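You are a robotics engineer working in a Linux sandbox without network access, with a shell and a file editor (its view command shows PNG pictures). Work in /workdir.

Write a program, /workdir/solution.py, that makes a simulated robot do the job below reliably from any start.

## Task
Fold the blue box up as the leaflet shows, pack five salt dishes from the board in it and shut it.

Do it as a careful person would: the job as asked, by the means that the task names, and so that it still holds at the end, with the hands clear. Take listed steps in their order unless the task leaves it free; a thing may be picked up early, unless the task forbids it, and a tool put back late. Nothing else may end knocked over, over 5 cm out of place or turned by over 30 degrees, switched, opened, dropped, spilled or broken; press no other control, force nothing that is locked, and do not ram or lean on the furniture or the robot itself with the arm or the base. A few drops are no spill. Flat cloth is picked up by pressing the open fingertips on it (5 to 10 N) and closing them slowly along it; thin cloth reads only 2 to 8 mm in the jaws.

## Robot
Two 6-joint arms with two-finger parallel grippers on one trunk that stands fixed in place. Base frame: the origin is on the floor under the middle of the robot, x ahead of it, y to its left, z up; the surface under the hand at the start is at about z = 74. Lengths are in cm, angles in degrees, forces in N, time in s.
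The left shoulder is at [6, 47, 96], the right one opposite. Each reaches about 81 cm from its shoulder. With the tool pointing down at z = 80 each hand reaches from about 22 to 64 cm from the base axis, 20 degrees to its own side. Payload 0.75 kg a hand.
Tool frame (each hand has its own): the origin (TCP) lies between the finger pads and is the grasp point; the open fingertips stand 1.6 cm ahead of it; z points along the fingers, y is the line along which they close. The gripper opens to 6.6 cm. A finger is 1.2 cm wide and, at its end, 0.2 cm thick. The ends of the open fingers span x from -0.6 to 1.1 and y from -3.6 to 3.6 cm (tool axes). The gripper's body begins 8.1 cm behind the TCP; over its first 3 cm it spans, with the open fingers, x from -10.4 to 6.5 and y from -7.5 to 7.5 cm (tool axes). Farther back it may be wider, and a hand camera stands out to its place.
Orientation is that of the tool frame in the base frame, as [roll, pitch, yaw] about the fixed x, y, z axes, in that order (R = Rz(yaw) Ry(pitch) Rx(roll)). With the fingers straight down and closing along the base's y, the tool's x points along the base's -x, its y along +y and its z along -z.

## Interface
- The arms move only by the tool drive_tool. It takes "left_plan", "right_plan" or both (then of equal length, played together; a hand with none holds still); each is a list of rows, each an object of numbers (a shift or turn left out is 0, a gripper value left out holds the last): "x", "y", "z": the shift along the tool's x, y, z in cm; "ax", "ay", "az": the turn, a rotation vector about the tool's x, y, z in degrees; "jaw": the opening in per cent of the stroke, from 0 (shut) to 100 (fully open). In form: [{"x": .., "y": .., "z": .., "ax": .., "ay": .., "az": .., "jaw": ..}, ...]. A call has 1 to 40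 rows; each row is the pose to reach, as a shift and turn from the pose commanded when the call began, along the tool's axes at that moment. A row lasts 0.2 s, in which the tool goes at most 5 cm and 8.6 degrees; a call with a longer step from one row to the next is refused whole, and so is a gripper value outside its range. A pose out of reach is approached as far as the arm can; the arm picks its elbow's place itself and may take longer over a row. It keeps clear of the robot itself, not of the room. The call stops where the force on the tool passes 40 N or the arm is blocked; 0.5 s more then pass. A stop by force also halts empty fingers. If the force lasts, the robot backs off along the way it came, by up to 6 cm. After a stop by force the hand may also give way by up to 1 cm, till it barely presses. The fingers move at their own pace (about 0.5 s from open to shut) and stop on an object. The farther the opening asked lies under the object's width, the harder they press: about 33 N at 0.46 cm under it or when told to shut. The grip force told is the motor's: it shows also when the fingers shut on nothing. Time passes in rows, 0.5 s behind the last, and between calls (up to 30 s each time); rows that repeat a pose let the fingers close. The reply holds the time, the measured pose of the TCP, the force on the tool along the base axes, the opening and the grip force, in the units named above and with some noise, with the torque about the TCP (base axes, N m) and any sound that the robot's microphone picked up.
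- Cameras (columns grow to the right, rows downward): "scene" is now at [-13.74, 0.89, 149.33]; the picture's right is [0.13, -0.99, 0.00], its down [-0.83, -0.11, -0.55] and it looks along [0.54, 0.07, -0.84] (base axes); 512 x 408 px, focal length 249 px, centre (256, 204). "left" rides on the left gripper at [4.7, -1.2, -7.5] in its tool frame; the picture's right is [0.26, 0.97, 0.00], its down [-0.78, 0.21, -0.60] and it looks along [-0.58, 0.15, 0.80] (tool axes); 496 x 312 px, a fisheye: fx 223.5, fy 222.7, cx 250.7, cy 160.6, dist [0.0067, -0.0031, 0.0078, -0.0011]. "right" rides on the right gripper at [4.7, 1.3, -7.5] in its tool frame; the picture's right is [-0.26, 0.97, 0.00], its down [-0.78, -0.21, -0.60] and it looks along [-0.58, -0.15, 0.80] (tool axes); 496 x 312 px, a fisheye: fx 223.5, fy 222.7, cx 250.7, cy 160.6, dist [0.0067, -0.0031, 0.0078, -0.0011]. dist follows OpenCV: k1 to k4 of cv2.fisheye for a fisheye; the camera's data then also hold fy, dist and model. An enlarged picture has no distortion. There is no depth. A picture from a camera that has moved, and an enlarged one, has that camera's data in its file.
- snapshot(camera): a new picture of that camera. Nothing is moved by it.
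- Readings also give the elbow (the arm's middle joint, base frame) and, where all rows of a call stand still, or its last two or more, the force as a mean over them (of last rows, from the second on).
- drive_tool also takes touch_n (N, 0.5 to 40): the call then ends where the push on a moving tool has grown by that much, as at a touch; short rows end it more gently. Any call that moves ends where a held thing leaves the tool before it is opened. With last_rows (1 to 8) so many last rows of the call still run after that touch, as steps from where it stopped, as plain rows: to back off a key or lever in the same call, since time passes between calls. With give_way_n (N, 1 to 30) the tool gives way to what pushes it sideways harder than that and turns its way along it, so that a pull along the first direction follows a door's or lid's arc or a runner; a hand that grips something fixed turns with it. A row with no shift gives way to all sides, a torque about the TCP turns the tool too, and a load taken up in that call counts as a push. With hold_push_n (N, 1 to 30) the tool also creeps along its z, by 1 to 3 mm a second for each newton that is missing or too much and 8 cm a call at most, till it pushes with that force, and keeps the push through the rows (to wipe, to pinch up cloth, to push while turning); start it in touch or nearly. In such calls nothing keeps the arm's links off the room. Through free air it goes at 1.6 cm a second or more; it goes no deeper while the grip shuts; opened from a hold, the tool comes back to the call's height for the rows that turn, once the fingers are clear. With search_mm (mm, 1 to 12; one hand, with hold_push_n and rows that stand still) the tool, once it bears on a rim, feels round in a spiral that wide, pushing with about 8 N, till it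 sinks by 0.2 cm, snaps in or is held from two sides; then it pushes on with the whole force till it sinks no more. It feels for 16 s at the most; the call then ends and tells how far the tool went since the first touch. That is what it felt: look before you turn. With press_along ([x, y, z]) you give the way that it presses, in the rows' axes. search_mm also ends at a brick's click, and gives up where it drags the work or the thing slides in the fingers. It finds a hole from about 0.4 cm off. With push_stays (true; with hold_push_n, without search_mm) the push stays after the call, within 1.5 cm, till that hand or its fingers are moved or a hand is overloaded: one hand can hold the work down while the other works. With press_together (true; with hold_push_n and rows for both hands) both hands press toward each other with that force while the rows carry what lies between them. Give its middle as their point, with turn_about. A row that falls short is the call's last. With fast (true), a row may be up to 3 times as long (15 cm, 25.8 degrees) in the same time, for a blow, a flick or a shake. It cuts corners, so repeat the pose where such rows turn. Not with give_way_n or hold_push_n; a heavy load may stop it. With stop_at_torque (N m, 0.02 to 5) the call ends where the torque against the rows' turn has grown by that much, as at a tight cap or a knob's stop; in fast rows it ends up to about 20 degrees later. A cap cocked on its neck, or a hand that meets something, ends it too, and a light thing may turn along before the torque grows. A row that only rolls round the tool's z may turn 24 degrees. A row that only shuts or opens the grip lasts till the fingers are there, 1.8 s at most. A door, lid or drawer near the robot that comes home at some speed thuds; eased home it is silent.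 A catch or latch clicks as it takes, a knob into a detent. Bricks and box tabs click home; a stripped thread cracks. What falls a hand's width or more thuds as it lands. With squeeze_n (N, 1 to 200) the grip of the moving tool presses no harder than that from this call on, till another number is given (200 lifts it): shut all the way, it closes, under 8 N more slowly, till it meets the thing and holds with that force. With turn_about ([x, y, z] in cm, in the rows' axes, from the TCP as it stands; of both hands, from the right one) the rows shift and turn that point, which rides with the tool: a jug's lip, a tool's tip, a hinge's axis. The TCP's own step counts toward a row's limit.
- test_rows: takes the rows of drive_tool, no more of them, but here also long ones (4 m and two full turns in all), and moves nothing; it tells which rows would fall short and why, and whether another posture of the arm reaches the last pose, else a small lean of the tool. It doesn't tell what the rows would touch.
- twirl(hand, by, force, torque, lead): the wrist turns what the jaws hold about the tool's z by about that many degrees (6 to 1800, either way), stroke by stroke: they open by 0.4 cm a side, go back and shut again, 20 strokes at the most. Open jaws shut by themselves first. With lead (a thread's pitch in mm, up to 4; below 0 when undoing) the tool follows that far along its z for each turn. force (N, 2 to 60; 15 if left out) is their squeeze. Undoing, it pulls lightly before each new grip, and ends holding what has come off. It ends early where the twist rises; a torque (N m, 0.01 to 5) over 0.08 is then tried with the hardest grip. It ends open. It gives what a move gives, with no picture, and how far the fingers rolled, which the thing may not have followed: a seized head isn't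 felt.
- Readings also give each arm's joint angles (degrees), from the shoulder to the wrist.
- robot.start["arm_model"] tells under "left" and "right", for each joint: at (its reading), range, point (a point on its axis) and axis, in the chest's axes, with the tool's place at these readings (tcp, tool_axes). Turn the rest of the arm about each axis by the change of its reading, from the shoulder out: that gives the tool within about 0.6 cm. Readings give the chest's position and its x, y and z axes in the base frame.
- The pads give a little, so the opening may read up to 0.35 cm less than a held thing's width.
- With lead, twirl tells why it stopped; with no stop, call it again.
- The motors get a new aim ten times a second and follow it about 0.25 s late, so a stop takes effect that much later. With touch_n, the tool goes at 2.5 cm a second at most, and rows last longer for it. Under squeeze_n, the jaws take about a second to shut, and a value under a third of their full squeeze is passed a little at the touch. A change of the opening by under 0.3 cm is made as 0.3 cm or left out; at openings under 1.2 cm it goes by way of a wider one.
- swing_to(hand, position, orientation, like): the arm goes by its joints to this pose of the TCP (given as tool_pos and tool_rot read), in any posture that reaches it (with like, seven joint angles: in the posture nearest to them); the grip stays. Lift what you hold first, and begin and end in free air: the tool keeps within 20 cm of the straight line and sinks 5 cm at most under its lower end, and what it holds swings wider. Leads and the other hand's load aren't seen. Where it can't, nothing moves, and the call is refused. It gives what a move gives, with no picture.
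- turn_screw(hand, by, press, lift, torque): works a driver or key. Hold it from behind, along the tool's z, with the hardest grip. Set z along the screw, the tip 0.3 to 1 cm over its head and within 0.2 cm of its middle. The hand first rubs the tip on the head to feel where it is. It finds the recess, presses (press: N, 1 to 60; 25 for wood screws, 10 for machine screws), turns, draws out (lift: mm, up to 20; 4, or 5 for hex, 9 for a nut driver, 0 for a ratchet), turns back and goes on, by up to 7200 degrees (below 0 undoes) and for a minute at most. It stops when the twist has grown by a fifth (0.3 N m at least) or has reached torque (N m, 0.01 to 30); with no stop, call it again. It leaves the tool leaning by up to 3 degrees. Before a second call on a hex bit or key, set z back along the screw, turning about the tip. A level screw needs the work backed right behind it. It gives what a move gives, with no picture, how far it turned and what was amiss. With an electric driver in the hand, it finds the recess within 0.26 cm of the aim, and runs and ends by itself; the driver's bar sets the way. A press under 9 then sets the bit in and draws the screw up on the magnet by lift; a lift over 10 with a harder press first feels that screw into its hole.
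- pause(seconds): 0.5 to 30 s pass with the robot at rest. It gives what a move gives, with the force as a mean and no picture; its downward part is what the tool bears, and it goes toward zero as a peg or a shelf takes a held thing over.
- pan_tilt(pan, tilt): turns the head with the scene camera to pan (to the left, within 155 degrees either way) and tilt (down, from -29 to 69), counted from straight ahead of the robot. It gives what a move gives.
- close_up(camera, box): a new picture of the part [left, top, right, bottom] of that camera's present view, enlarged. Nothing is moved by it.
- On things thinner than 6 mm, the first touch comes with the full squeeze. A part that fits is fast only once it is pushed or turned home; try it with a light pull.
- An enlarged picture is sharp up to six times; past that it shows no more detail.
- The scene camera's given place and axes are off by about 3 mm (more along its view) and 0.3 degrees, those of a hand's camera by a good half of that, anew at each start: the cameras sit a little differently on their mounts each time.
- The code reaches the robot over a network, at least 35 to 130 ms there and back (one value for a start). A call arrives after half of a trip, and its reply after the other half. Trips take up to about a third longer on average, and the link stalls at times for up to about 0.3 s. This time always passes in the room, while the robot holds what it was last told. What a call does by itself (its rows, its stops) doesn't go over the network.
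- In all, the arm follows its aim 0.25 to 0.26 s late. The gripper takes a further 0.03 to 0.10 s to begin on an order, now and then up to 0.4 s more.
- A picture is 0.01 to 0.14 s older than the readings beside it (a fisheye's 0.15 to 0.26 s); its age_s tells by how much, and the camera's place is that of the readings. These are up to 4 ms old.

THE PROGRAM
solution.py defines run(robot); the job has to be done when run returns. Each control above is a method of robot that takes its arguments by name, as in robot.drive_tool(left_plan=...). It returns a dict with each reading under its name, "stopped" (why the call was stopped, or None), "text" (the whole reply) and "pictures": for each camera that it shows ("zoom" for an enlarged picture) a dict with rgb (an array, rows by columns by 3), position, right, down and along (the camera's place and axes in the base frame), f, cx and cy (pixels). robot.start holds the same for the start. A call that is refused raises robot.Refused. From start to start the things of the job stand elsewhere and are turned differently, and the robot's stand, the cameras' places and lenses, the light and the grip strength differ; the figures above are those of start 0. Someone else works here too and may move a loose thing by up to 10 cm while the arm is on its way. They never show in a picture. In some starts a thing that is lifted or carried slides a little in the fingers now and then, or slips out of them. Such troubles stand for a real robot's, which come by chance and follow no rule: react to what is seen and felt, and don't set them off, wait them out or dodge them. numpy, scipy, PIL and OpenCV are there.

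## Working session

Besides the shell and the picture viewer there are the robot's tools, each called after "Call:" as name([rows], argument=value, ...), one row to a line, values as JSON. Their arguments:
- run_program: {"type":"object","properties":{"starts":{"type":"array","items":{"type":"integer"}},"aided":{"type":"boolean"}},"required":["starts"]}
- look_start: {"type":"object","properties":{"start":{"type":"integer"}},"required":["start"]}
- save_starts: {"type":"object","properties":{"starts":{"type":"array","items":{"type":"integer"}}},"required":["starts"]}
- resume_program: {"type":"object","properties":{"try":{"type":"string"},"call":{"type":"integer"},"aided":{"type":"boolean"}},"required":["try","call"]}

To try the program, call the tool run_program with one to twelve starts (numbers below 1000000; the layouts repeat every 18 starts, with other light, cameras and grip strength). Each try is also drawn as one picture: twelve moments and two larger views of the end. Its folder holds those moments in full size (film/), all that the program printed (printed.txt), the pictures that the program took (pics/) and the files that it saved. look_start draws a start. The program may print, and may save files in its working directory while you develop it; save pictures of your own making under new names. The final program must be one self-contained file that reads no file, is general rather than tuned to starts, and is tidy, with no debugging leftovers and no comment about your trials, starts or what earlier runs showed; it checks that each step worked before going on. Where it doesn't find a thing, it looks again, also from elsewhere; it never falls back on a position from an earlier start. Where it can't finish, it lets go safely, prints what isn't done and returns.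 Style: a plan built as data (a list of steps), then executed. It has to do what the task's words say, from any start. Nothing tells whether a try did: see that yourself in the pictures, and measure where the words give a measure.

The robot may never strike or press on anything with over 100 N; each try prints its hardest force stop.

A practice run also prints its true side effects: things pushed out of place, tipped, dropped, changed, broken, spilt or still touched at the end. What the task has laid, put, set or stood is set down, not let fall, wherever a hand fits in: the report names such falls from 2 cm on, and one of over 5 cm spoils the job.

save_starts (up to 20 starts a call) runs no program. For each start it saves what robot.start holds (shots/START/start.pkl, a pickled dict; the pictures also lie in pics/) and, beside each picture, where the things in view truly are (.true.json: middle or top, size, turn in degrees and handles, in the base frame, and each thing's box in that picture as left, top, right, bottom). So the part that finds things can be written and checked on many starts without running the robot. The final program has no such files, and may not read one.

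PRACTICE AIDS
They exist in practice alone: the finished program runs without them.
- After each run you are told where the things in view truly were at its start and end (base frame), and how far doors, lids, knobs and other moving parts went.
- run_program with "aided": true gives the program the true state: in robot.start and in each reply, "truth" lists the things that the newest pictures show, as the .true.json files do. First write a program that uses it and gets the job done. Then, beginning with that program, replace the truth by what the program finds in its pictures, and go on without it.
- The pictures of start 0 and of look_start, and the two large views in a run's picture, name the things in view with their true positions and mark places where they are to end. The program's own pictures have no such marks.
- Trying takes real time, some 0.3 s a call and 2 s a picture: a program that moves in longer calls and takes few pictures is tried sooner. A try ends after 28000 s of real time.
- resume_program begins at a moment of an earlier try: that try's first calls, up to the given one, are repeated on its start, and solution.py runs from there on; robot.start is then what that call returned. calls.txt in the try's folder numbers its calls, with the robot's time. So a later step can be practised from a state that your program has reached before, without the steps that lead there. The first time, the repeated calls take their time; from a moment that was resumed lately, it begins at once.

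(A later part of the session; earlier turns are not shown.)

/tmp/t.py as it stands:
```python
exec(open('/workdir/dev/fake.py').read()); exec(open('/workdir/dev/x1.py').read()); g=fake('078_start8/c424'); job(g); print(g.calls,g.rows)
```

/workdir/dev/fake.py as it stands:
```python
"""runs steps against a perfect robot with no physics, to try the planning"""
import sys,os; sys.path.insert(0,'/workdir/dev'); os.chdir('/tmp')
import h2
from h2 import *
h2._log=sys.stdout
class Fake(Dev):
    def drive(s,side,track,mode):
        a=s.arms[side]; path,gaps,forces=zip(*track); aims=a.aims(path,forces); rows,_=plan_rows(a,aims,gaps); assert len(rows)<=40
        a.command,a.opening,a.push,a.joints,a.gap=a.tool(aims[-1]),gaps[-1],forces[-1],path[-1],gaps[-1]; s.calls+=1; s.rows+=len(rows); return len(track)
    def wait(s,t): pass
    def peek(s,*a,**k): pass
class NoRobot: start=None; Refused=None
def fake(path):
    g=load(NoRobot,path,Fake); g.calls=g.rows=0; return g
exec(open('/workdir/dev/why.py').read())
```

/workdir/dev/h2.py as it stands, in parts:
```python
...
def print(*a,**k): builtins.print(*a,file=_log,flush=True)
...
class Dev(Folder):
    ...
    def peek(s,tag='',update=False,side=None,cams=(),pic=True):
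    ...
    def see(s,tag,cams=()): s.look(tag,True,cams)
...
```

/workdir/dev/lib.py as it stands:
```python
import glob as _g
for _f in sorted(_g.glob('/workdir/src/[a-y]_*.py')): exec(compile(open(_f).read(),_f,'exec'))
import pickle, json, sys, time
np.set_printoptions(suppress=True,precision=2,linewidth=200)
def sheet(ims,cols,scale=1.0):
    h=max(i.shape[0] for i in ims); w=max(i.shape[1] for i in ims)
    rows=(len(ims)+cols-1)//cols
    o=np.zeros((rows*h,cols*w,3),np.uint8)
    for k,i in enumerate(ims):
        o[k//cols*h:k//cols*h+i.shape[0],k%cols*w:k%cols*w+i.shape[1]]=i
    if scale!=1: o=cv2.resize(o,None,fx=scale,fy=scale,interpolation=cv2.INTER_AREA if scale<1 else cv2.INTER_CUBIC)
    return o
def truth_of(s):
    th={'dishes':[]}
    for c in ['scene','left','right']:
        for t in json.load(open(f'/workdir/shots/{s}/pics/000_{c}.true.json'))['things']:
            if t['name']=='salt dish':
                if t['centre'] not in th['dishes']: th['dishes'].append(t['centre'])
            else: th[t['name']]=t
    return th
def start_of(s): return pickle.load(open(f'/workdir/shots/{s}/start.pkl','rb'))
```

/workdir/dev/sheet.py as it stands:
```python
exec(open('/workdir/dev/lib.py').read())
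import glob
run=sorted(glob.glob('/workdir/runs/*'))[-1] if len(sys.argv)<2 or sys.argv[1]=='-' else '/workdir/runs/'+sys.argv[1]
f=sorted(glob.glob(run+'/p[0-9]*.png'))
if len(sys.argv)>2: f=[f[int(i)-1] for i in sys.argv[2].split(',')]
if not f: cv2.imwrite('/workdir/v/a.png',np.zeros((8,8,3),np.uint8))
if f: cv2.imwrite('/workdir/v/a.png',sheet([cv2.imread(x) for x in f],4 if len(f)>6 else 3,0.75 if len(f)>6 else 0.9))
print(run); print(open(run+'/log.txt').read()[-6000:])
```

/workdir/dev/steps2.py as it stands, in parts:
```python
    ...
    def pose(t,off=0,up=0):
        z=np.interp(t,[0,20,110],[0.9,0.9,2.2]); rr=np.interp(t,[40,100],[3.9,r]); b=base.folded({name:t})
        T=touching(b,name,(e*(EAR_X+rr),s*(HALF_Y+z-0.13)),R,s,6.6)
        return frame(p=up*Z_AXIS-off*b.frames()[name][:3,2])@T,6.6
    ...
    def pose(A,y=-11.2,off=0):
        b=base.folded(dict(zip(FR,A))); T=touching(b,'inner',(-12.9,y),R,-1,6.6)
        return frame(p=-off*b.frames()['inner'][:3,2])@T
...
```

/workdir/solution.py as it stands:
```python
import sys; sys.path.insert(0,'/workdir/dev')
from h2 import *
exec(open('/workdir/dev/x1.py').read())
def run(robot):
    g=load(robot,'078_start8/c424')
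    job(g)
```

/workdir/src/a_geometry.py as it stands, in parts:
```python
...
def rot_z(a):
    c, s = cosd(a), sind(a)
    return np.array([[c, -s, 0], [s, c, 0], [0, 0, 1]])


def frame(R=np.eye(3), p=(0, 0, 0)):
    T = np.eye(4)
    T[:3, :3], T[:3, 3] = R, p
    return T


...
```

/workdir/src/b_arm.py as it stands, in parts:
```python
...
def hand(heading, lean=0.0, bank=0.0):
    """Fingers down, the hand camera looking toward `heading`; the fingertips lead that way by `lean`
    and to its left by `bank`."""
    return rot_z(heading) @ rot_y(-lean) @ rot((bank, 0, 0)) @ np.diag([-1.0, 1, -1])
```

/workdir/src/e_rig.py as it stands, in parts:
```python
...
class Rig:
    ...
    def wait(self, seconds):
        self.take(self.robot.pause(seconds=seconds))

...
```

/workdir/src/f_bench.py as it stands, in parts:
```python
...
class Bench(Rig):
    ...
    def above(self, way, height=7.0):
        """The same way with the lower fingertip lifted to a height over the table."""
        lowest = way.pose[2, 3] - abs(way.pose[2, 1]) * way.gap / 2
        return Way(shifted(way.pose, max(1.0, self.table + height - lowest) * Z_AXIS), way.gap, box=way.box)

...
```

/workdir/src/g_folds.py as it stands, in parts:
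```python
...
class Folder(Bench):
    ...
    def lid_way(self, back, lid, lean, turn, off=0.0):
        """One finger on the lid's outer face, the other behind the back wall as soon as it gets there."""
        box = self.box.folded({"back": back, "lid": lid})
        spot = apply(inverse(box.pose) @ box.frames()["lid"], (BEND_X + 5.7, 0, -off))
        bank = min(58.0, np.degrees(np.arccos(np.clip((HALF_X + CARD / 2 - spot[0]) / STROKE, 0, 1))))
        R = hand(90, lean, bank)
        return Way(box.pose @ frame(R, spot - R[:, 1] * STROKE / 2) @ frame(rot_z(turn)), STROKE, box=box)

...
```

View /workdir/v/a.png

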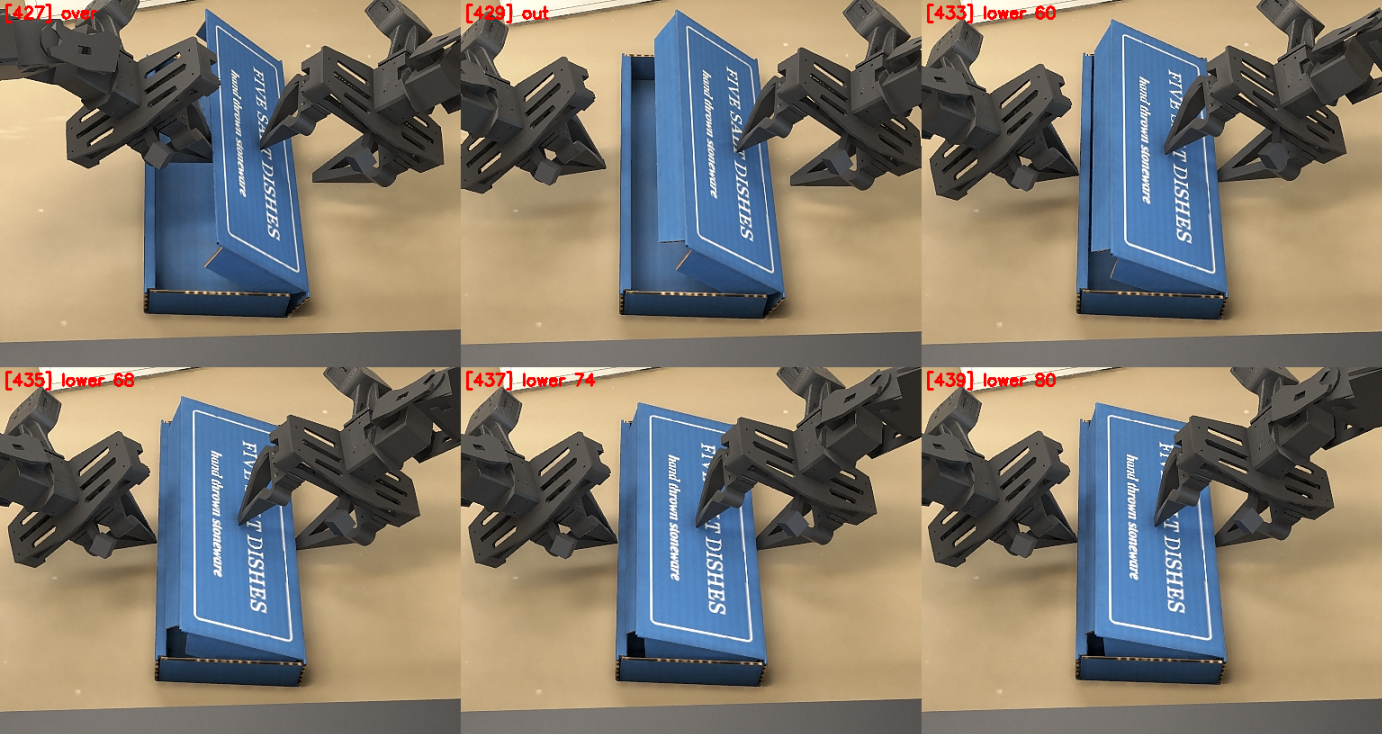

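```bash
cd /workdir; cat > dev/x1.py <<'EOF'
def job(g):
    g.focus=(0,-4,5); g.mag=5
    R=g.box.hand(15,45)@rot_z(-90)
    def L(*pts,**k): g.go('left',[Way(frame(R,g.box.at(x,0,z)),0.0) for x,z in pts],speed=3,**k)
    def Rr(t,f=0,d=2): g.go('right',[g.lid_way(90,t,0,0)._replace(force=-f*g.box.pose[:3,0]-d*Z_AXIS)],speed=2,mode=PRESSING)
    Rr(70); g.peek('70',False,'right')
    L((-7.5,2.5),(-7.5,5.3),(-6.8,5.3),settle=1); g.peek('up',False,'left')
    L((-4.8,5.1),mode=PRESSING); g.peek('in',False,'left')
    Rr(78); g.peek('78',False,'right')
    L((-7.5,5.3),(-7.5,2.5),(-6.5,2.5)); g.peek('out',False,'left')
    Rr(84); Rr(90); g.peek('90',False,'right')
    Rr(90,0,8); g.wait(8); g.peek('pressed',True,'right')
    g.go('right',[g.above(g.lid_way(90,90,0,0),13)],speed=5,mode=PRESSING); g.wait(3); g.see('free',('right',)); print(g.heard[-100:])
EOF
sed -i 's#078_start8/c424#080_start8/c435#' solution.py /tmp/t.py; python3 /tmp/t.py
```

```text
 click, click
9 46
```

Call:
resume_program(try="080_start8", call=435, aided=true)

```text
start 8: the program ran to its end; ended at 916 s after 21 calls; force stops 0; side effects: gift box front is still touched; picture: runs/081_start8/film.png
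truly, at the start (base frame, cm): blue box middle [35.4, -13.8, 74.1], turned -86.0 degrees; salt dish middle [46.4, 22.6, 76.4], turned -100.0 degrees; blue box inside top [35.6, -13.8, 74.3], turned -86.0 degrees; salt dish middle [33.2, 17.3, 76.4], turned -100.0 degrees; salt dish middle [38.5, 24.0, 76.4], turned -100.0 degrees; salt dish middle [41.1, 15.8, 76.4], turned -100.0 degrees; salt dish middle [30.6, 25.5, 76.4], turned -100.0 degrees; board middle [37.8, 20.3, 74.6], turned -100.0 degrees; blue box left side middle [34.2, 1.3, 74.1], turned to 0.0 degrees (shut 90.0, open 0.0); blue box left back ear middle [42.3, 1.9, 74.1], turned to 0.0 degrees (shut 90.0, open 0.0); blue box left front ear middle [26.0, 0.6, 74.1], turned to 0.0 degrees (shut 90.0, open 0.0); blue box back wall middle [43.5, -13.1, 74.1], turned to -0.0 degrees (shut 90.0, open 0.0); blue box front wall middle [27.3, -14.4, 74.1], turned to -0.0 degrees (shut 90.0, open 0.0); blue box wall top middle [25.0, -14.6, 74.1], turned to -0.0 degrees (shut 90.0, open 0.0); blue box inner wall middle [22.8, -14.8, 74.1], turned to 0.0 degrees (shut 90.0, open 0.0); blue box left lid wing middle [50.3, 1.6, 74.1], turned to 0.0 degrees (shut 90.0, open 0.0)
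truly, at the end (base frame, cm): blue box middle [37.2, -11.7, 74.1], turned 177.0 degrees; blue box inside top [37.2, -11.8, 74.3], turned 177.0 degrees; salt dish middle [33.2, 17.3, 76.4], turned -100.0 degrees; salt dish middle [38.5, 24.0, 76.4], turned -100.0 degrees; salt dish middle [41.1, 15.8, 76.4], turned -100.0 degrees; salt dish middle [30.6, 25.5, 76.4], turned -100.0 degrees; blue box front wall middle [37.6, -5.5, 76.1], turned to 89.2 degrees (shut 90.0, open 0.0); blue box wall top middle [37.6, -5.8, 78.1], turned to 90.6 degrees (shut 90.0, open 0.0); blue box inner wall middle [37.5, -6.2, 76.1], turned to 88.3 degrees (shut 90.0, open 0.0); blue box lid flap middle [37.0, -15.4, 87.5], turned to 90.4 degrees (shut 90.0, open 0.0); blue box lid middle [36.9, -18.5, 82.6], turned to 55.4 degrees (shut 90.0, open 0.0); blue box right front ear middle [26.9, -5.2, 76.1], turned to 89.5 degrees (shut 90.0, open 0.0); blue box back wall middle [36.8, -19.0, 75.7], turned to 52.1 degrees (shut 90.0, open 0.0); blue box right side middle [24.1, -10.9, 76.1], turned to 90.4 degrees (shut 90.0, open 0.0); blue box right lid wing middle [24.2, -16.4, 82.4], turned to 88.4 degrees (shut 90.0, open 0.0); blue box left side middle [50.4, -12.4, 76.1], turned to 90.4 degrees (shut 90.0, open 0.0)
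truly, parts that move: blue box left side turns from 90 (shut) to 0 (open) degrees: 0 at the start, 0 to 90.4 on the way, 90.4 at the end; blue box left back ear turns from 90 (shut) to 0 (open) degrees: 0 at the start, 0 to 0 on the way, 0 at the end; blue box left front ear turns from 90 (shut) to 0 (open) degrees: 0 at the start, 0 to 0 on the way, 0 at the end; blue box back wall turns from 90 (shut) to 0 (open) degrees: -0 at the start, -0 to 90.6 on the way, 52.1 at the end; blue box front wall turns from 90 (shut) to 0 (open) degrees: -0 at the start, -0 to 89.3 on the way, 89.2 at the end; blue box wall top turns from 90 (shut) to 0 (open) degrees: -0 at the start, -0 to 90.7 on the way, 90.6 at the end; blue box inner wall turns from 90 (shut) to 0 (open) degrees: 0 at the start, 0 to 88.3 on the way, 88.3 at the end; blue box left lid wing turns from 90 (shut) to 0 (open) degrees: 0 at the start, 0 to 88.9 on the way, 88.9 at the end
```

```bash
cd /workdir; python3 dev/sheet.py
```

```text
/workdir/runs/081_start8
[437] 70 [37.2, -11.4] 266 tilt 0 | front=89 top=91 inner=88 back=90 lid=70 tuck=92 rs=90 rbe=90 rw=88 tip [ 3.59 -0.1   4.15] F [-12.  -6.   6.] gap 6.59
[440] up [37.3, -11.4] 266 tilt 0 | rfe=90 tip [-6.55  0.15  6.2 ] F [  9. -13. -10.] gap 0.00
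[442] in [37.3, -11.4] 266 tilt 0 | tuck=109 ls=90 tip [-4.92 -0.05  4.76] F [-9. 14.  6.] gap 0.00
[444] 78 [37.4, -11.5] 266 tilt 0 | lid=76 tip [3.65 0.2  3.77] F [-11. -10.   9.] gap 6.59
[446] out [37.5, -11.5] 266 tilt 0 | tuck=96 tip [-6.59 -0.06  2.2 ] F [-7. 13.  7.] gap 0.00
[449] 90 [37.5, -11.5] 266 tilt 0 | lid=89 tuck=92 tip [3.49 0.25 2.67] F [-10.  -9.   8.] gap 6.59
[452] pressed [37.3, -11.6] 266 tilt 0 | lid=93 lw=89 tip [3.54 0.1  2.24] F [-1. -2.  9.] gap 6.59
[456] free [37.2, -11.7] 267 tilt 0 | back=52 lid=55
 click, click
```

View /workdir/v/a.png

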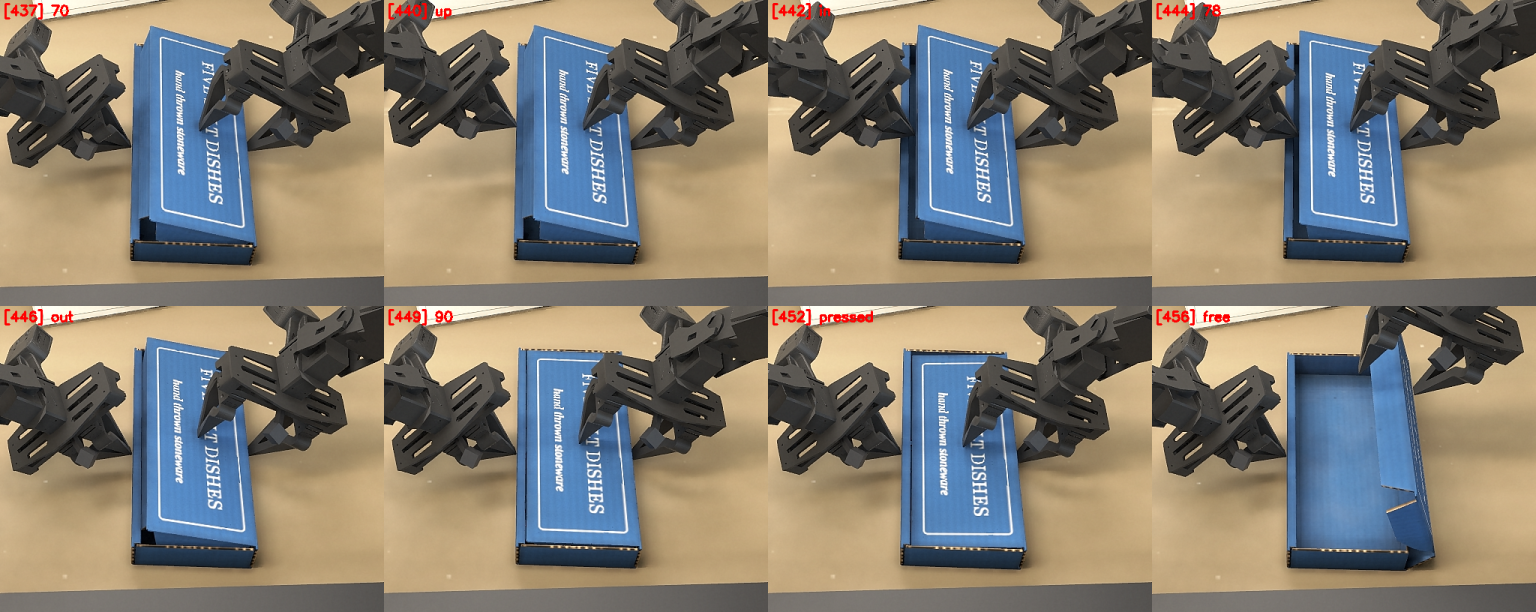

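```bash
cd /workdir; wc -l src/* dev/*.py solution.py; cat solution.py; cat dev/x1.py; cat dev/h2.py
```

```text
   100 src/a_geometry.py
   144 src/b_arm.py
   114 src/c_box.py
    62 src/c_hand.py
   205 src/d_vision.py
   156 src/e_rig.py
   167 src/f_bench.py
   471 src/g_folds.py
    36 dev/base0.py
    69 dev/cal1.py
    18 dev/cal2.py
    17 dev/conv.py
    15 dev/fake.py
    12 dev/fr.py
    19 dev/fr2.py
    12 dev/fr3.py
    79 dev/h2.py
   102 dev/harness.py
    32 dev/kin.py
    17 dev/kp.py
    21 dev/lib.py
    21 dev/old_kink.py
     8 dev/sheet.py
    40 dev/steps1.py
   160 dev/steps2.py
    18 dev/t1.py
    17 dev/t2.py
     2 dev/t3.py
    24 dev/tools.py
    29 dev/why.py
    13 dev/x1.py
    80 dev/x_rig.py
     6 solution.py
  2286 total
import sys; sys.path.insert(0,'/workdir/dev')
from h2 import *
exec(open('/workdir/dev/x1.py').read())
def run(robot):
    g=load(robot,'080_start8/c435')
    job(g)
def job(g):
    g.focus=(0,-4,5); g.mag=5
    R=g.box.hand(15,45)@rot_z(-90)
    def L(*pts,**k): g.go('left',[Way(frame(R,g.box.at(x,0,z)),0.0) for x,z in pts],speed=3,**k)
    def Rr(t,f=0,d=2): g.go('right',[g.lid_way(90,t,0,0)._replace(force=-f*g.box.pose[:3,0]-d*Z_AXIS)],speed=2,mode=PRESSING)
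    Rr(70); g.peek('70',False,'right')
    L((-7.5,2.5),(-7.5,5.3),(-6.8,5.3),settle=1); g.peek('up',False,'left')
    L((-4.8,5.1),mode=PRESSING); g.peek('in',False,'left')
    Rr(78); g.peek('78',False,'right')
    L((-7.5,5.3),(-7.5,2.5),(-6.5,2.5)); g.peek('out',False,'left')
    Rr(84); Rr(90); g.peek('90',False,'right')
    Rr(90,0,8); g.wait(8); g.peek('pressed',True,'right')
    g.go('right',[g.above(g.lid_way(90,90,0,0),13)],speed=5,mode=PRESSING); g.wait(3); g.see('free',('right',)); print(g.heard[-100:])
exec(open('/workdir/dev/lib.py').read())
import builtins,os
_log=open('log.txt','w')
def print(*a,**k): builtins.print(*a,file=_log,flush=True)
class Counted:
    def __init__(s,robot,n=0): s.r=robot;s.n=n;s.start=robot.start;s.Refused=robot.Refused
    def __getattr__(s,k):
        f=getattr(s.r,k)
        def call(**kw):
            s.n+=1; r=f(**kw)
            extra=[l for l in r['text'].split('\n') if k in('drive_tool','pause') and not l.startswith(("time_s","left_","right_","chest","head","left joints","right joints","stops so far","stopped in"))]
            if extra or r['stopped']: print('NOTE',s.n,(r['stopped'] or '')[:90],extra)
            return r
        return call
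TN={'front wall':'front','wall top':'top','inner wall':'inner','back wall':'back','left lid wing':'left wing','right lid wing':'right wing','lid flap':'tuck'}
def short(n): return ''.join(w[0] for w in n.split()) if ' ' in n else n
def things(r):
    T=r['truth']; return T['things'] if isinstance(T,dict) else T
_k=[0]
class Dev(Folder):
    cams=('scene',); mag=3.5; focus=(2,0,2)
    def note(s,*w): print('  ',*[('%.1f %s'%(x[0],[v if isinstance(v,str) else np.round(v,1).tolist() if not (isinstance(v,tuple) and isinstance(v[0],str)) else v for v in x[1]]) if isinstance(x,tuple) else x) for x in w])
    def save(s,name=None):
        d={k:v for k,v in s.__dict__.items() if k not in ('robot','every','every_out','watch','focus','mag','extra') and not callable(v)}; pickle.dump((d,s.robot.n),open((name or 'c%d'%s.robot.n)+'.pkl','wb'))
    def zoom(s,P,mag):
        v=s.scene; u=v.project(np.array(P,float)); w,h=256/mag,204/mag; u=np.clip(u,(w,h),(512-w,408-h))
        r=s.robot.close_up(camera='scene',box=[int(u[0]-w),int(u[1]-h),int(u[0]+w),int(u[1]+h)]); p=r['pictures']['zoom']
        return View(p,camera_frame(p)@nudge(s.scene_error)),r
    def peek(s,tag='',update=False,side=None,cams=(),pic=True):
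        v,r=s.zoom(s.box.at(*s.focus),s.mag); T={t['name']:t for t in things(r)}
        for c in cams:
            r=s.robot.snapshot(camera=c); T.update({t['name']:t for t in things(r)})
        if pic:
            _k[0]+=1; im=v.rgb[:,:,::-1].copy(); cv2.putText(im,'[%d] %s'%(s.robot.n,tag),(5,20),0,0.6,(0,0,255),2); cv2.imwrite('p%02d.png'%_k[0],im)
        A={TN.get(n[9:],n[9:]):t['now'] for n,t in T.items() if 'now' in t}; b=T.get('blue box')
        txt='[%d] %s %s | %s'%(s.robot.n,tag,'%s %d tilt %d'%(b['centre'][:2],b['yaw']+90,b['tilt']) if b else '',' '.join('%s=%.0f'%(short(n),A[n]) for n in CREASES if n in A and abs(A[n])>1.5 and abs(A[n]-s.shown.get(n,0))>1.5))
        s.shown.update(A)
        if side: a=s.arms[side]; txt+=' tip %s F %s gap %.2f'%(apply(inverse(s.box.pose),a.tip()[:3,3]),a.force.round(),a.gap)
        print(txt)
        if update:
            s.box=s.box.folded(A); P=[];Q=[]
            for n,t in T.items():
                loc={'':(0,0),'left side':(0,HALF_Y),'right side':(0,-HALF_Y),'front':(-HALF_X,0),'back':(HALF_X,0)}.get(TN.get(n[9:],n[9:])) if n.startswith('blue box') else None
                if loc is not None: P.append(loc); Q.append((t.get('pivot') or t['centre'])[:2])
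            if len(P)>=3:
                P=np.array(P,float);Q=np.array(Q);a=P-P.mean(0);b=Q-Q.mean(0)
                R=rot_z(np.degrees(np.arctan2((a[:,0]*b[:,1]-a[:,1]*b[:,0]).sum(),(a*b).sum()))); p=Q.mean(0)-R[:2,:2]@P.mean(0)
                if not hasattr(s,'fudge'): s.fudge=s.box.pose[:2,3]-p
                s.box.pose=frame(R,(*(p+s.fudge),s.table))
        s.save()
    def look(s,tag='look',pic=False,cams=()): s.peek(tag,True,pic=pic,cams=cams)
    def see(s,tag,cams=()): s.look(tag,True,cams)
    every=0; watch=FLAP
    def check(s,side): s.peek('held',side=side)
    pics=True
    def work(g,side,stroke,speed=4.0):
        if not g.every: return super().work(side,stroke,speed)
        g.travel(side,stroke.enter[0]); g.go(side,stroke.enter[1:],settle=1)
        for k in range(0,len(stroke.work),g.every):
            w=stroke.work[k:k+g.every]; g.go(side,w,speed=speed,mode=LOADED); g.peek('%s'%np.round([w[-1].box.angles[n] for n in g.watch]),side=side,cams=g.extra)
    every_out=0; extra=()
def true_things(start,easel):
    t=truth_of(start); P=[]
    for d in t['dishes']: P+=[(d[0]+2.05*cosd(a),d[1]+2.05*sind(a),z) for a in range(0,360,24) for z in (76.4,77.6)]
    if 'board' in t: P+=list(apply(frame(rot_z(t['board']['yaw']),t['board']['centre']),block(-8,8,-12.5,12.5,0.59,0.6,1.0)))
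    a,b=np.array(easel,float); n=unit(vec((b-a)[1],-(b-a)[0])); n*=np.sign(n[0])
    P+=[(*(p+n*0.25*h),74+h) for p in np.linspace(a,b,24) for h in np.arange(0,40,1.5)]
    return np.array(P)
def load(robot,path,cls=None):
    g=(cls or Dev).__new__(cls or Dev)
    o,n=pickle.load(open('/workdir/runs/'+path+'.pkl','rb'))
    g.__dict__.update(o); g.robot=Counted(robot,n); g.shown={}
    return g
def hand_pic(g,side,P,mag=3,tag=''):
    """close-up from a hand camera toward a box point"""
    a=g.arms[side]; p=g.robot.start['pictures'][side] if side in g.robot.start['pictures'] else pickle.load(open('/workdir/shots/8/start.pkl','rb'))['pictures'][side]
    u=View(p,a.eye(a.joints)).project(g.box.at(*P)); w,h=248/mag,156/mag; u=np.clip(u,(w,h),(496-w,312-h))
    r=g.robot.close_up(camera=side,box=[int(u[0]-w),int(u[1]-h),int(u[0]+w),int(u[1]+h)])
    _k[0]+=1; im=r['pictures']['zoom']['rgb'][:,:,::-1].copy(); im=np.clip(im*1.6,0,255).astype(np.uint8); cv2.putText(im,'[%d] %s'%(g.robot.n,tag),(5,20),0,0.6,(0,0,255),2); cv2.imwrite('p%02d.png'%_k[0],im)
```

```bash
cd /workdir; cat src/a_geometry.py src/b_arm.py src/c_box.py src/c_hand.py
```

```text
import re
from collections import namedtuple
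from itertools import product

import cv2
import numpy as np
from scipy.ndimage import map_coordinates
from scipy.optimize import least_squares
from scipy.spatial import ConvexHull
from scipy.spatial.distance import cdist
from scipy.spatial.transform import Rotation


class Trouble(Exception):
    """A step did not work and cannot be put right."""


# ---------------------------------------------------------------- geometry (cm, degrees)

X_AXIS, Y_AXIS, Z_AXIS = np.eye(3)


def vec(*values):
    return np.array(values, float)


def unit(v):
    return v / np.maximum(np.linalg.norm(v, axis=-1, keepdims=True), 1e-12)


def sind(a):
    return np.sin(np.radians(a))


def cosd(a):
    return np.cos(np.radians(a))


def wrap(a):
    return (a + 180.0) % 360.0 - 180.0


def rot(rotvec):
    return cv2.Rodrigues(np.radians(np.asarray(rotvec, float)))[0]


def rotvec(R):
    return Rotation.from_matrix(R).as_rotvec(degrees=True)


def rot_y(a):
    c, s = cosd(a), sind(a)
    return np.array([[c, 0, s], [0, 1, 0], [-s, 0, c]])


def rot_z(a):
    c, s = cosd(a), sind(a)
    return np.array([[c, -s, 0], [s, c, 0], [0, 0, 1]])


def frame(R=np.eye(3), p=(0, 0, 0)):
    T = np.eye(4)
    T[:3, :3], T[:3, 3] = R, p
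    return T


def shifted(T, by):
    return frame(T[:3, :3], T[:3, 3] + by)


def inverse(T):
    return frame(T[:3, :3].T, -T[:3, :3].T @ T[:3, 3])


def apply(T, points):
    return np.asarray(points, float) @ T[:3, :3].T + T[:3, 3]


def nudge(six):
    """A small shift and turn as a frame."""
    return frame(rot(six[3:]), six[:3])


def about(point, turn):
    """The frame that turns by a rotation vector about a point."""
    R = rot(turn)
    return frame(R, point - R @ point)


def blend(A, B, t):
    R = A[:3, :3] @ rot(t * rotvec(A[:3, :3].T @ B[:3, :3]))
    return frame(R, (1 - t) * A[:3, 3] + t * B[:3, 3])


def apart(A, B):
    """Distance and angle between two frames."""
    c = (np.trace(A[:3, :3].T @ B[:3, :3]) - 1) / 2
    return np.linalg.norm(A[:3, 3] - B[:3, 3]), np.degrees(np.arccos(np.clip(c, -1, 1)))


# ---------------------------------------------------------------- the arms

SIDES = ("left", "right")
SIGN = {"left": 1, "right": -1}
UPPER_ARM, FOREARM, WRIST_TO_TCP = vec(6, 0, 30), 30.0, 19.97
JOINT_LOW, JOINT_HIGH = vec(-172, -100, 6, -172, -100, -172), vec(172, 68, 172, 172, 122, 172)
TIP = frame(p=(0.25, 0, 1.6))       # midway between the fingertips, in the tool frame
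STROKE = 6.6
STICTION = vec(0.14, 1.2, 0.4, 0.12, 0.27, 0.15)        # by how much a moving joint trails its aim
STIFFNESS = vec(75, 460, 400, 135, 65, 18)              # of the joints, N cm per degree


def read_pose(reply, side):
    R = Rotation.from_euler("xyz", reply[side + "_tool_rot"], degrees=True).as_matrix()
    return frame(R, reply[side + "_tool_pos"])


def camera_frame(picture):
    axes = np.c_[picture["right"], picture["down"], picture["along"]]
    return frame(Rotation.from_matrix(axes).as_matrix(), picture["position"])


class Arm:
    """One arm: its kinematics, what it was last told, and the errors of its readings."""

    def __init__(self, side, start):
        self.side, self.spin = side, -SIGN[side]
        self.shoulder = vec(*start["arm_model"][side]["point"][1]) + np.round(start["chest position"], 1)
        self.command = read_pose(start, side)
        self.camera = inverse(self.command) @ camera_frame(start["pictures"][side])
        self.offset = np.zeros(6)       # true joint angles less the readings
        self.mount = np.zeros(6)        # true place of the hand camera on its mount
        self.bias = np.zeros(6)         # further lead that the joints need, whichever way they move
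        self.drag = np.zeros(6)         # and the part of it that changes with the way
        self.sense = np.zeros(6)        # the way each joint moved last
        self.read(start)
        self.goal = self.joints         # the readings it was last sent to
        self.push = np.zeros(3)         # the force it was last told to exert
        self.opening = self.gap         # the opening it was last told

    def read(self, reply):
        self.joints = np.delete(vec(*reply[self.side + "_joint angles"]), 2)
        finer = self.solve(read_pose(reply, self.side), self.joints)
        if finer is not None and np.abs(finer - self.joints).max() < 1.0:
            self.joints = finer
        self.gap = reply[self.side + "_finger_gap"]
        self.force = vec(*reply[self.side + "_contact_force"])

    def links(self, q):
        """Elbow, wrist and tool frame at joint angles q."""
        R = rot_z(self.spin * q[0]) @ rot_y(q[1])
        elbow = self.shoulder + R @ UPPER_ARM
        R = R @ rot_y(q[2]) @ rot_z(self.spin * q[3])
        wrist = elbow + FOREARM * R[:, 2]
        R = R @ rot_y(q[4]) @ rot_z(self.spin * q[5])
        return elbow, wrist, frame(R, wrist + WRIST_TO_TCP * R[:, 2])

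    def tool(self, q):
        return self.links(q)[2]

    def solve(self, T, near=None):
        """Joint angles for a tool frame, or None where it is out of reach."""
        w = T[:3, 3] - WRIST_TO_TCP * T[:3, 2] - self.shoulder
        a, b, d = np.linalg.norm(UPPER_ARM), FOREARM, np.linalg.norm(w)
        if not abs(a - b) < d < a + b:
            return None
        heading, crank = np.degrees(np.arctan2(w[1], w[0])), np.degrees(np.arctan2(UPPER_ARM[0], UPPER_ARM[2]))
        lift = np.degrees(np.arctan2(np.hypot(w[0], w[1]), w[2]) - np.arccos((a * a + d * d - b * b) / (2 * a * d))) - crank
        bend = 180 - np.degrees(np.arccos((a * a + b * b - d * d) / (2 * a * b))) + crank
        M = (rot_z(heading) @ rot_y(lift + bend)).T @ T[:3, :3]
        roll, pitch, twist = np.degrees([np.arctan2(M[1, 2], M[0, 2]), np.arccos(np.clip(M[2, 2], -1, 1)),
                                         np.arctan2(M[2, 1], -M[2, 0])])
        if near is not None and abs(wrap(self.spin * roll - near[3])) > 90:
            roll, pitch, twist = roll + 180, -pitch, twist + 180
        return vec(self.spin * heading, lift, bend, wrap(self.spin * roll), pitch, wrap(self.spin * twist))

    def tip(self, q=None):
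        """The true frame of the fingertips."""
        return self.tool((self.joints if q is None else q) + self.offset) @ TIP

    def joints_for(self, tip, near=None):
        """The readings at which the fingertips truly are in this frame."""
        q = self.solve(tip @ inverse(TIP), near)
        return None if q is None else q - self.offset

    def eye(self, q):
        """The true frame of the hand camera at the readings q."""
        return self.tool(q + self.offset) @ self.camera @ nudge(self.mount)

    def limbs(self, q):
        """Points along the forearm."""
        elbow, wrist, _ = self.links(q)
        return np.linspace(wrist, elbow, 9)

    def ease(self, q):
        """How far the arm is from its limits and its singular postures; 0 at the limit, 1 or more when at ease."""
        span = np.linalg.norm(self.links(q)[1] - self.shoulder)
        return min((59 - span) / 2, (span - 18) / 4, (q[4] - 10) / 6, (q - JOINT_LOW).min() / 4,
                   (JOINT_HIGH - q).min() / 4)

    def resign(self):
        """Take the present posture as the one that was asked for."""
        self.command, self.sense = self.tool(self.joints), np.zeros(6)

    def give(self, q, force):
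        """By how much the aims must lead for the fingertips to push with this force."""
        if not np.any(force):
            return np.zeros(6)
        slope = np.array([self.tip(q + d)[:3, 3] - self.tip(q - d)[:3, 3] for d in 0.5 * np.eye(6)])
        return np.degrees(slope @ force) / STIFFNESS

    def lead(self, q):
        """By how much the aims must lead against friction and sag; the shoulder's share grows with the reach."""
        reach = np.linalg.norm((self.links(q)[1] - self.shoulder)[:2]) - 45
        shoulder = (0.019 * self.sense[1] - 0.027) * reach - 0.35
        return self.sense * (STICTION + self.drag) + self.bias + vec(0, shoulder, 0, 0, 0, 0)

    def aims(self, path, forces):
        """Motor aims along a path of readings."""
        aims, turned = [], self.joints
        for q, force in zip(path, forces):
            step = q - turned
            moves = (step * self.sense > 0) | (np.abs(step) > 0.08)
            self.sense = np.where(moves, np.sign(step), self.sense)
            turned = np.where(moves, q, turned)
            aims.append(q + self.lead(q) + self.give(q, force))
        self.goal = path[-1]
        return aims

    def learn(self, before, joints):
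        """Take up what is left between goal and reading, in the given joints."""
        left = np.clip(self.goal - self.joints, -1.0, 1.0)
        telling = (np.abs(self.joints - before) > 0.1) | (left * self.sense > 0)
        left = left * telling * joints
        self.bias += 0.5 * left
        self.drag = np.clip(self.drag + 0.2 * left * self.sense, -0.5 * STICTION, 0.5 * STICTION)


def hand(heading, lean=0.0, bank=0.0):
    """Fingers down, the hand camera looking toward `heading`; the fingertips lead that way by `lean`
    and to its left by `bank`."""
    return rot_z(heading) @ rot_y(-lean) @ rot((bank, 0, 0)) @ np.diag([-1.0, 1, -1])


# ---------------------------------------------------------------- the box
# Box axes: x from the front wall to the lid, y to the left, z up; the origin is on the table under the floor's middle.

CARD = 0.27
HALF_X, HALF_Y, WALL = 6.14, 13.15, 3.95
EAR_X, FRONT_EAR_END, BACK_EAR_END = 5.85, 10.78, 10.45
SIDE_TOP, TOP_END, INNER_END, TAB_END = 17.0, 10.7, 14.37, 14.67
LID_END, LID_Y, TUCK_END, WING_END = 21.25, 12.72, 24.35, 15.75
BEND_X = HALF_X + WALL


def mirrored(half):
    return half + [(x, -y) for x, y in reversed(half)]


def make_panels():
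    """name: (parent, point on the crease, axis of the fold, outline on the flat blank)"""
    panels = {
        "floor": (None, (0, 0), (0, 1), mirrored([(-HALF_X, HALF_Y), (HALF_X, HALF_Y)])),
        "front": ("floor", (-HALF_X, 0), (0, 1), mirrored([(-BEND_X, HALF_Y), (-HALF_X, HALF_Y)])),
        "top": ("front", (-BEND_X, 0), (0, 1), mirrored([(-TOP_END, 12.8), (-BEND_X, 12.8)])),
        "inner": ("top", (-TOP_END, 0), (0, 1), mirrored([(-INNER_END, 5.45), (-TAB_END, 5.6), (-TAB_END, 8.8),
                                                          (-INNER_END, 8.95), (-INNER_END, 12.5), (-TOP_END, 12.8)])),
        "back": ("floor", (HALF_X, 0), (0, -1), mirrored([(HALF_X, HALF_Y), (BEND_X, HALF_Y)])),
        "lid": ("back", (BEND_X, 0), (0, -1), mirrored([(BEND_X, LID_Y), (LID_END, LID_Y)])),
        "tuck": ("lid", (LID_END, 0), (0, -1), mirrored([(LID_END, 12.15), (TUCK_END, 11.0)])),
    }
    for side, s in SIGN.items():
        for name, parent, point, axis, outline in (
                ("side", "floor", (0, HALF_Y), (s, 0),
                 [(-EAR_X, HALF_Y), (-EAR_X, SIDE_TOP), (EAR_X, SIDE_TOP), (EAR_X, HALF_Y)]),
                ("front ear", side + " side", (-EAR_X, 15), (0, 1),
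                 [(-EAR_X, 13.45), (-FRONT_EAR_END, 13.45), (-FRONT_EAR_END, 15.8), (-8.95, 16.8), (-EAR_X, 16.8)]),
                ("back ear", side + " side", (EAR_X, 15), (0, -1),
                 [(EAR_X, 16.8), (8.5, 16.8), (BACK_EAR_END, 15.8), (BACK_EAR_END, 13.45), (EAR_X, 13.45)]),
                ("wing", "lid", (15, LID_Y), (s, 0),
                 [(10.65, LID_Y), (10.75, 13.3), (11.2, 13.95), (12.2, 14.8), (13.95, WING_END), (19.45, WING_END),
                  (20.6, LID_Y)])):
            panels[side + " " + name] = (parent, (point[0], s * point[1]), axis, [(x, s * y) for x, y in outline][::s])
    return panels


PANELS = make_panels()
CREASES = list(PANELS)[1:]
GRID = 20


def panel_masks():
    masks = np.zeros((len(PANELS), 44 * GRID, 38 * GRID), np.uint8)
    for mask, (_, _, _, outline) in zip(masks, PANELS.values()):
        corners = (np.array(outline) + (17, 19)) * GRID - 0.5
        cv2.fillPoly(mask, [np.round(corners[:, ::-1] * 16).astype(np.int32)], 1, shift=4)
    return masks.astype(bool)


PANEL_MASKS = panel_masks()


def on_panel(name, points):
    """Which of these points of the flat blank lie within a panel's outline."""
    mask = PANEL_MASKS[list(PANELS).index(name)]
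    cell = np.floor(np.clip((points[:, :2] + (17, 19)) * GRID, 0, np.array(mask.shape) - 1)).astype(int)
    return mask[cell[:, 0], cell[:, 1]]


def panel_points(name):
    """Points along a panel's outline and across its face."""
    corners = np.c_[PANELS[name][3], np.full(len(PANELS[name][3]), CARD / 2)]
    rim = [np.linspace(a, b, int(np.linalg.norm(b - a) / 0.7) + 1, endpoint=False)
           for a, b in zip(corners, np.roll(corners, -1, 0))]
    grid = np.array(list(product(np.arange(-15, 25, 1.3), np.arange(-16.9, 17, 1.3), [CARD / 2])))
    return np.concatenate(rim + [grid[on_panel(name, grid)]])


PANEL_POINTS = {name: panel_points(name) for name in PANELS}


class Box:
    """Where the box lies and how far each crease is folded."""

    def __init__(self, pose, angles=None):
        self.pose = pose
        self.angles = dict(angles or dict.fromkeys(CREASES, 0.0))

    def folded(self, angles):
        return Box(self.pose, {**self.angles, **angles})

    def frames(self):
        """For each panel, the frame that takes it from the flat blank to the room."""
        frames = {"floor": self.pose}
        for name in CREASES:
            parent, point, axis, _ = PANELS[name]
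            frames[name] = frames[parent] @ about(vec(*point, CARD / 2), self.angles[name] * vec(*axis, 0))
        return frames

    def at(self, *point):
        return apply(self.pose, point)

    def hand(self, heading, lean=0.0, bank=0.0):
        return self.pose[:3, :3] @ hand(heading, lean, bank)

    def tipped(self, name, angle):
        """The box turned about one of the floor's creases, with that panel left lying on the table."""
        _, point, axis, _ = PANELS[name]
        turn = about(vec(*point, CARD / 2), -angle * vec(*axis, 0))
        return Box(self.pose @ turn, {**self.angles, name: angle})

    def points(self, skip=()):
        """Points of all panels, and which of them belong to the panels in `skip`."""
        frames = self.frames()
        return (np.concatenate([apply(frames[name], p) for name, p in PANEL_POINTS.items()]),
                np.concatenate([np.full(len(p), name in skip) for name, p in PANEL_POINTS.items()]))


# ---------------------------------------------------------------- the hand's shape, in the fingertips' frame

def finger_section(depth, count):
    """Points across the finger on the +y side, its inner face at y = 0."""
    return [(x, y, -depth) for x in np.linspace(-0.5 - 0.37 * depth, 0.5 + 0.21 * depth, count)
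            for y in (0.096 * depth, 0.15 + 0.42 * depth)]


def block(x0, x1, y0, y1, z0, z1, spacing=1.4):
    """Points on the faces of a block."""
    low, high = vec(x0, y0, z0), vec(x1, y1, z1)
    axes = [np.linspace(a, b, int(np.ceil((b - a) / spacing)) + 1) for a, b in zip(low, high)]
    points = np.stack(np.meshgrid(*axes), -1).reshape(-1, 3)
    return points[((points == low) | (points == high)).any(1)]


def planes(points):
    return np.unique(ConvexHull(points).equations.round(6), axis=0)


def outside(solid, points):
    """How far the points are at least from a convex solid; negative inside it."""
    return (points @ solid[:, :3].T + solid[:, 3]).max(1)


FINGER = np.concatenate([finger_section(depth, 7) for depth in np.arange(0, 7, 0.12)])
FINGER_COARSE = np.concatenate([finger_section(depth, 3) for depth in np.linspace(0, 8.8, 9)])
BODY_PARTS = [block(-4, 2.6, -7.5, 7.5, -11.4, -8.8), block(2.6, 6.2, -2.8, 2.8, -11, -8.6),
              block(-11.6, -2.5, -2.2, 2.2, -15.3, -11), block(-2.8, 2.8, -3.2, 3.2, -22, -11.4, 2.0)]
BODY = np.concatenate(BODY_PARTS)
FINGER_SOLID, BODY_SOLIDS = planes(FINGER_COARSE), [planes(part) for part in BODY_PARTS]
LINK_RADIUS = 3.2


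def finger(which, gap, points=FINGER):
    return (points + vec(0, gap / 2, 0)) * vec(1, which, 1)


def hand_points(gap):
    return np.r_[finger(1, gap, FINGER_COARSE), finger(-1, gap, FINGER_COARSE), BODY]


def hand_distance(pose, gap, points):
    """How far each point is from the fingers and from the rest of a hand."""
    local = apply(inverse(pose), points)
    body = np.min([outside(solid, local) for solid in BODY_SOLIDS], 0)
    local[:, 1] = np.abs(local[:, 1]) - gap / 2
    return outside(FINGER_SOLID, local), body


def touching(box, name, spot, R, which, gap, face=-1):
    """The frame of the fingertips at which one finger, its tip over a spot of a panel, just touches the panel's
    outer (-1) or inner (1) face. R is the hand's orientation in the room."""
    panel = box.frames()[name]
    local = inverse(panel) @ frame(R)
    local[:3, 3] = vec(*spot, 0) - local[:3, 1] * which * gap / 2
    points = apply(local, finger(which, gap))
    nearest = (face * points[on_panel(name, points), 2]).min()
    local[2, 3] += (1 + face) * CARD / 2 - face * nearest
    return panel @ local
```

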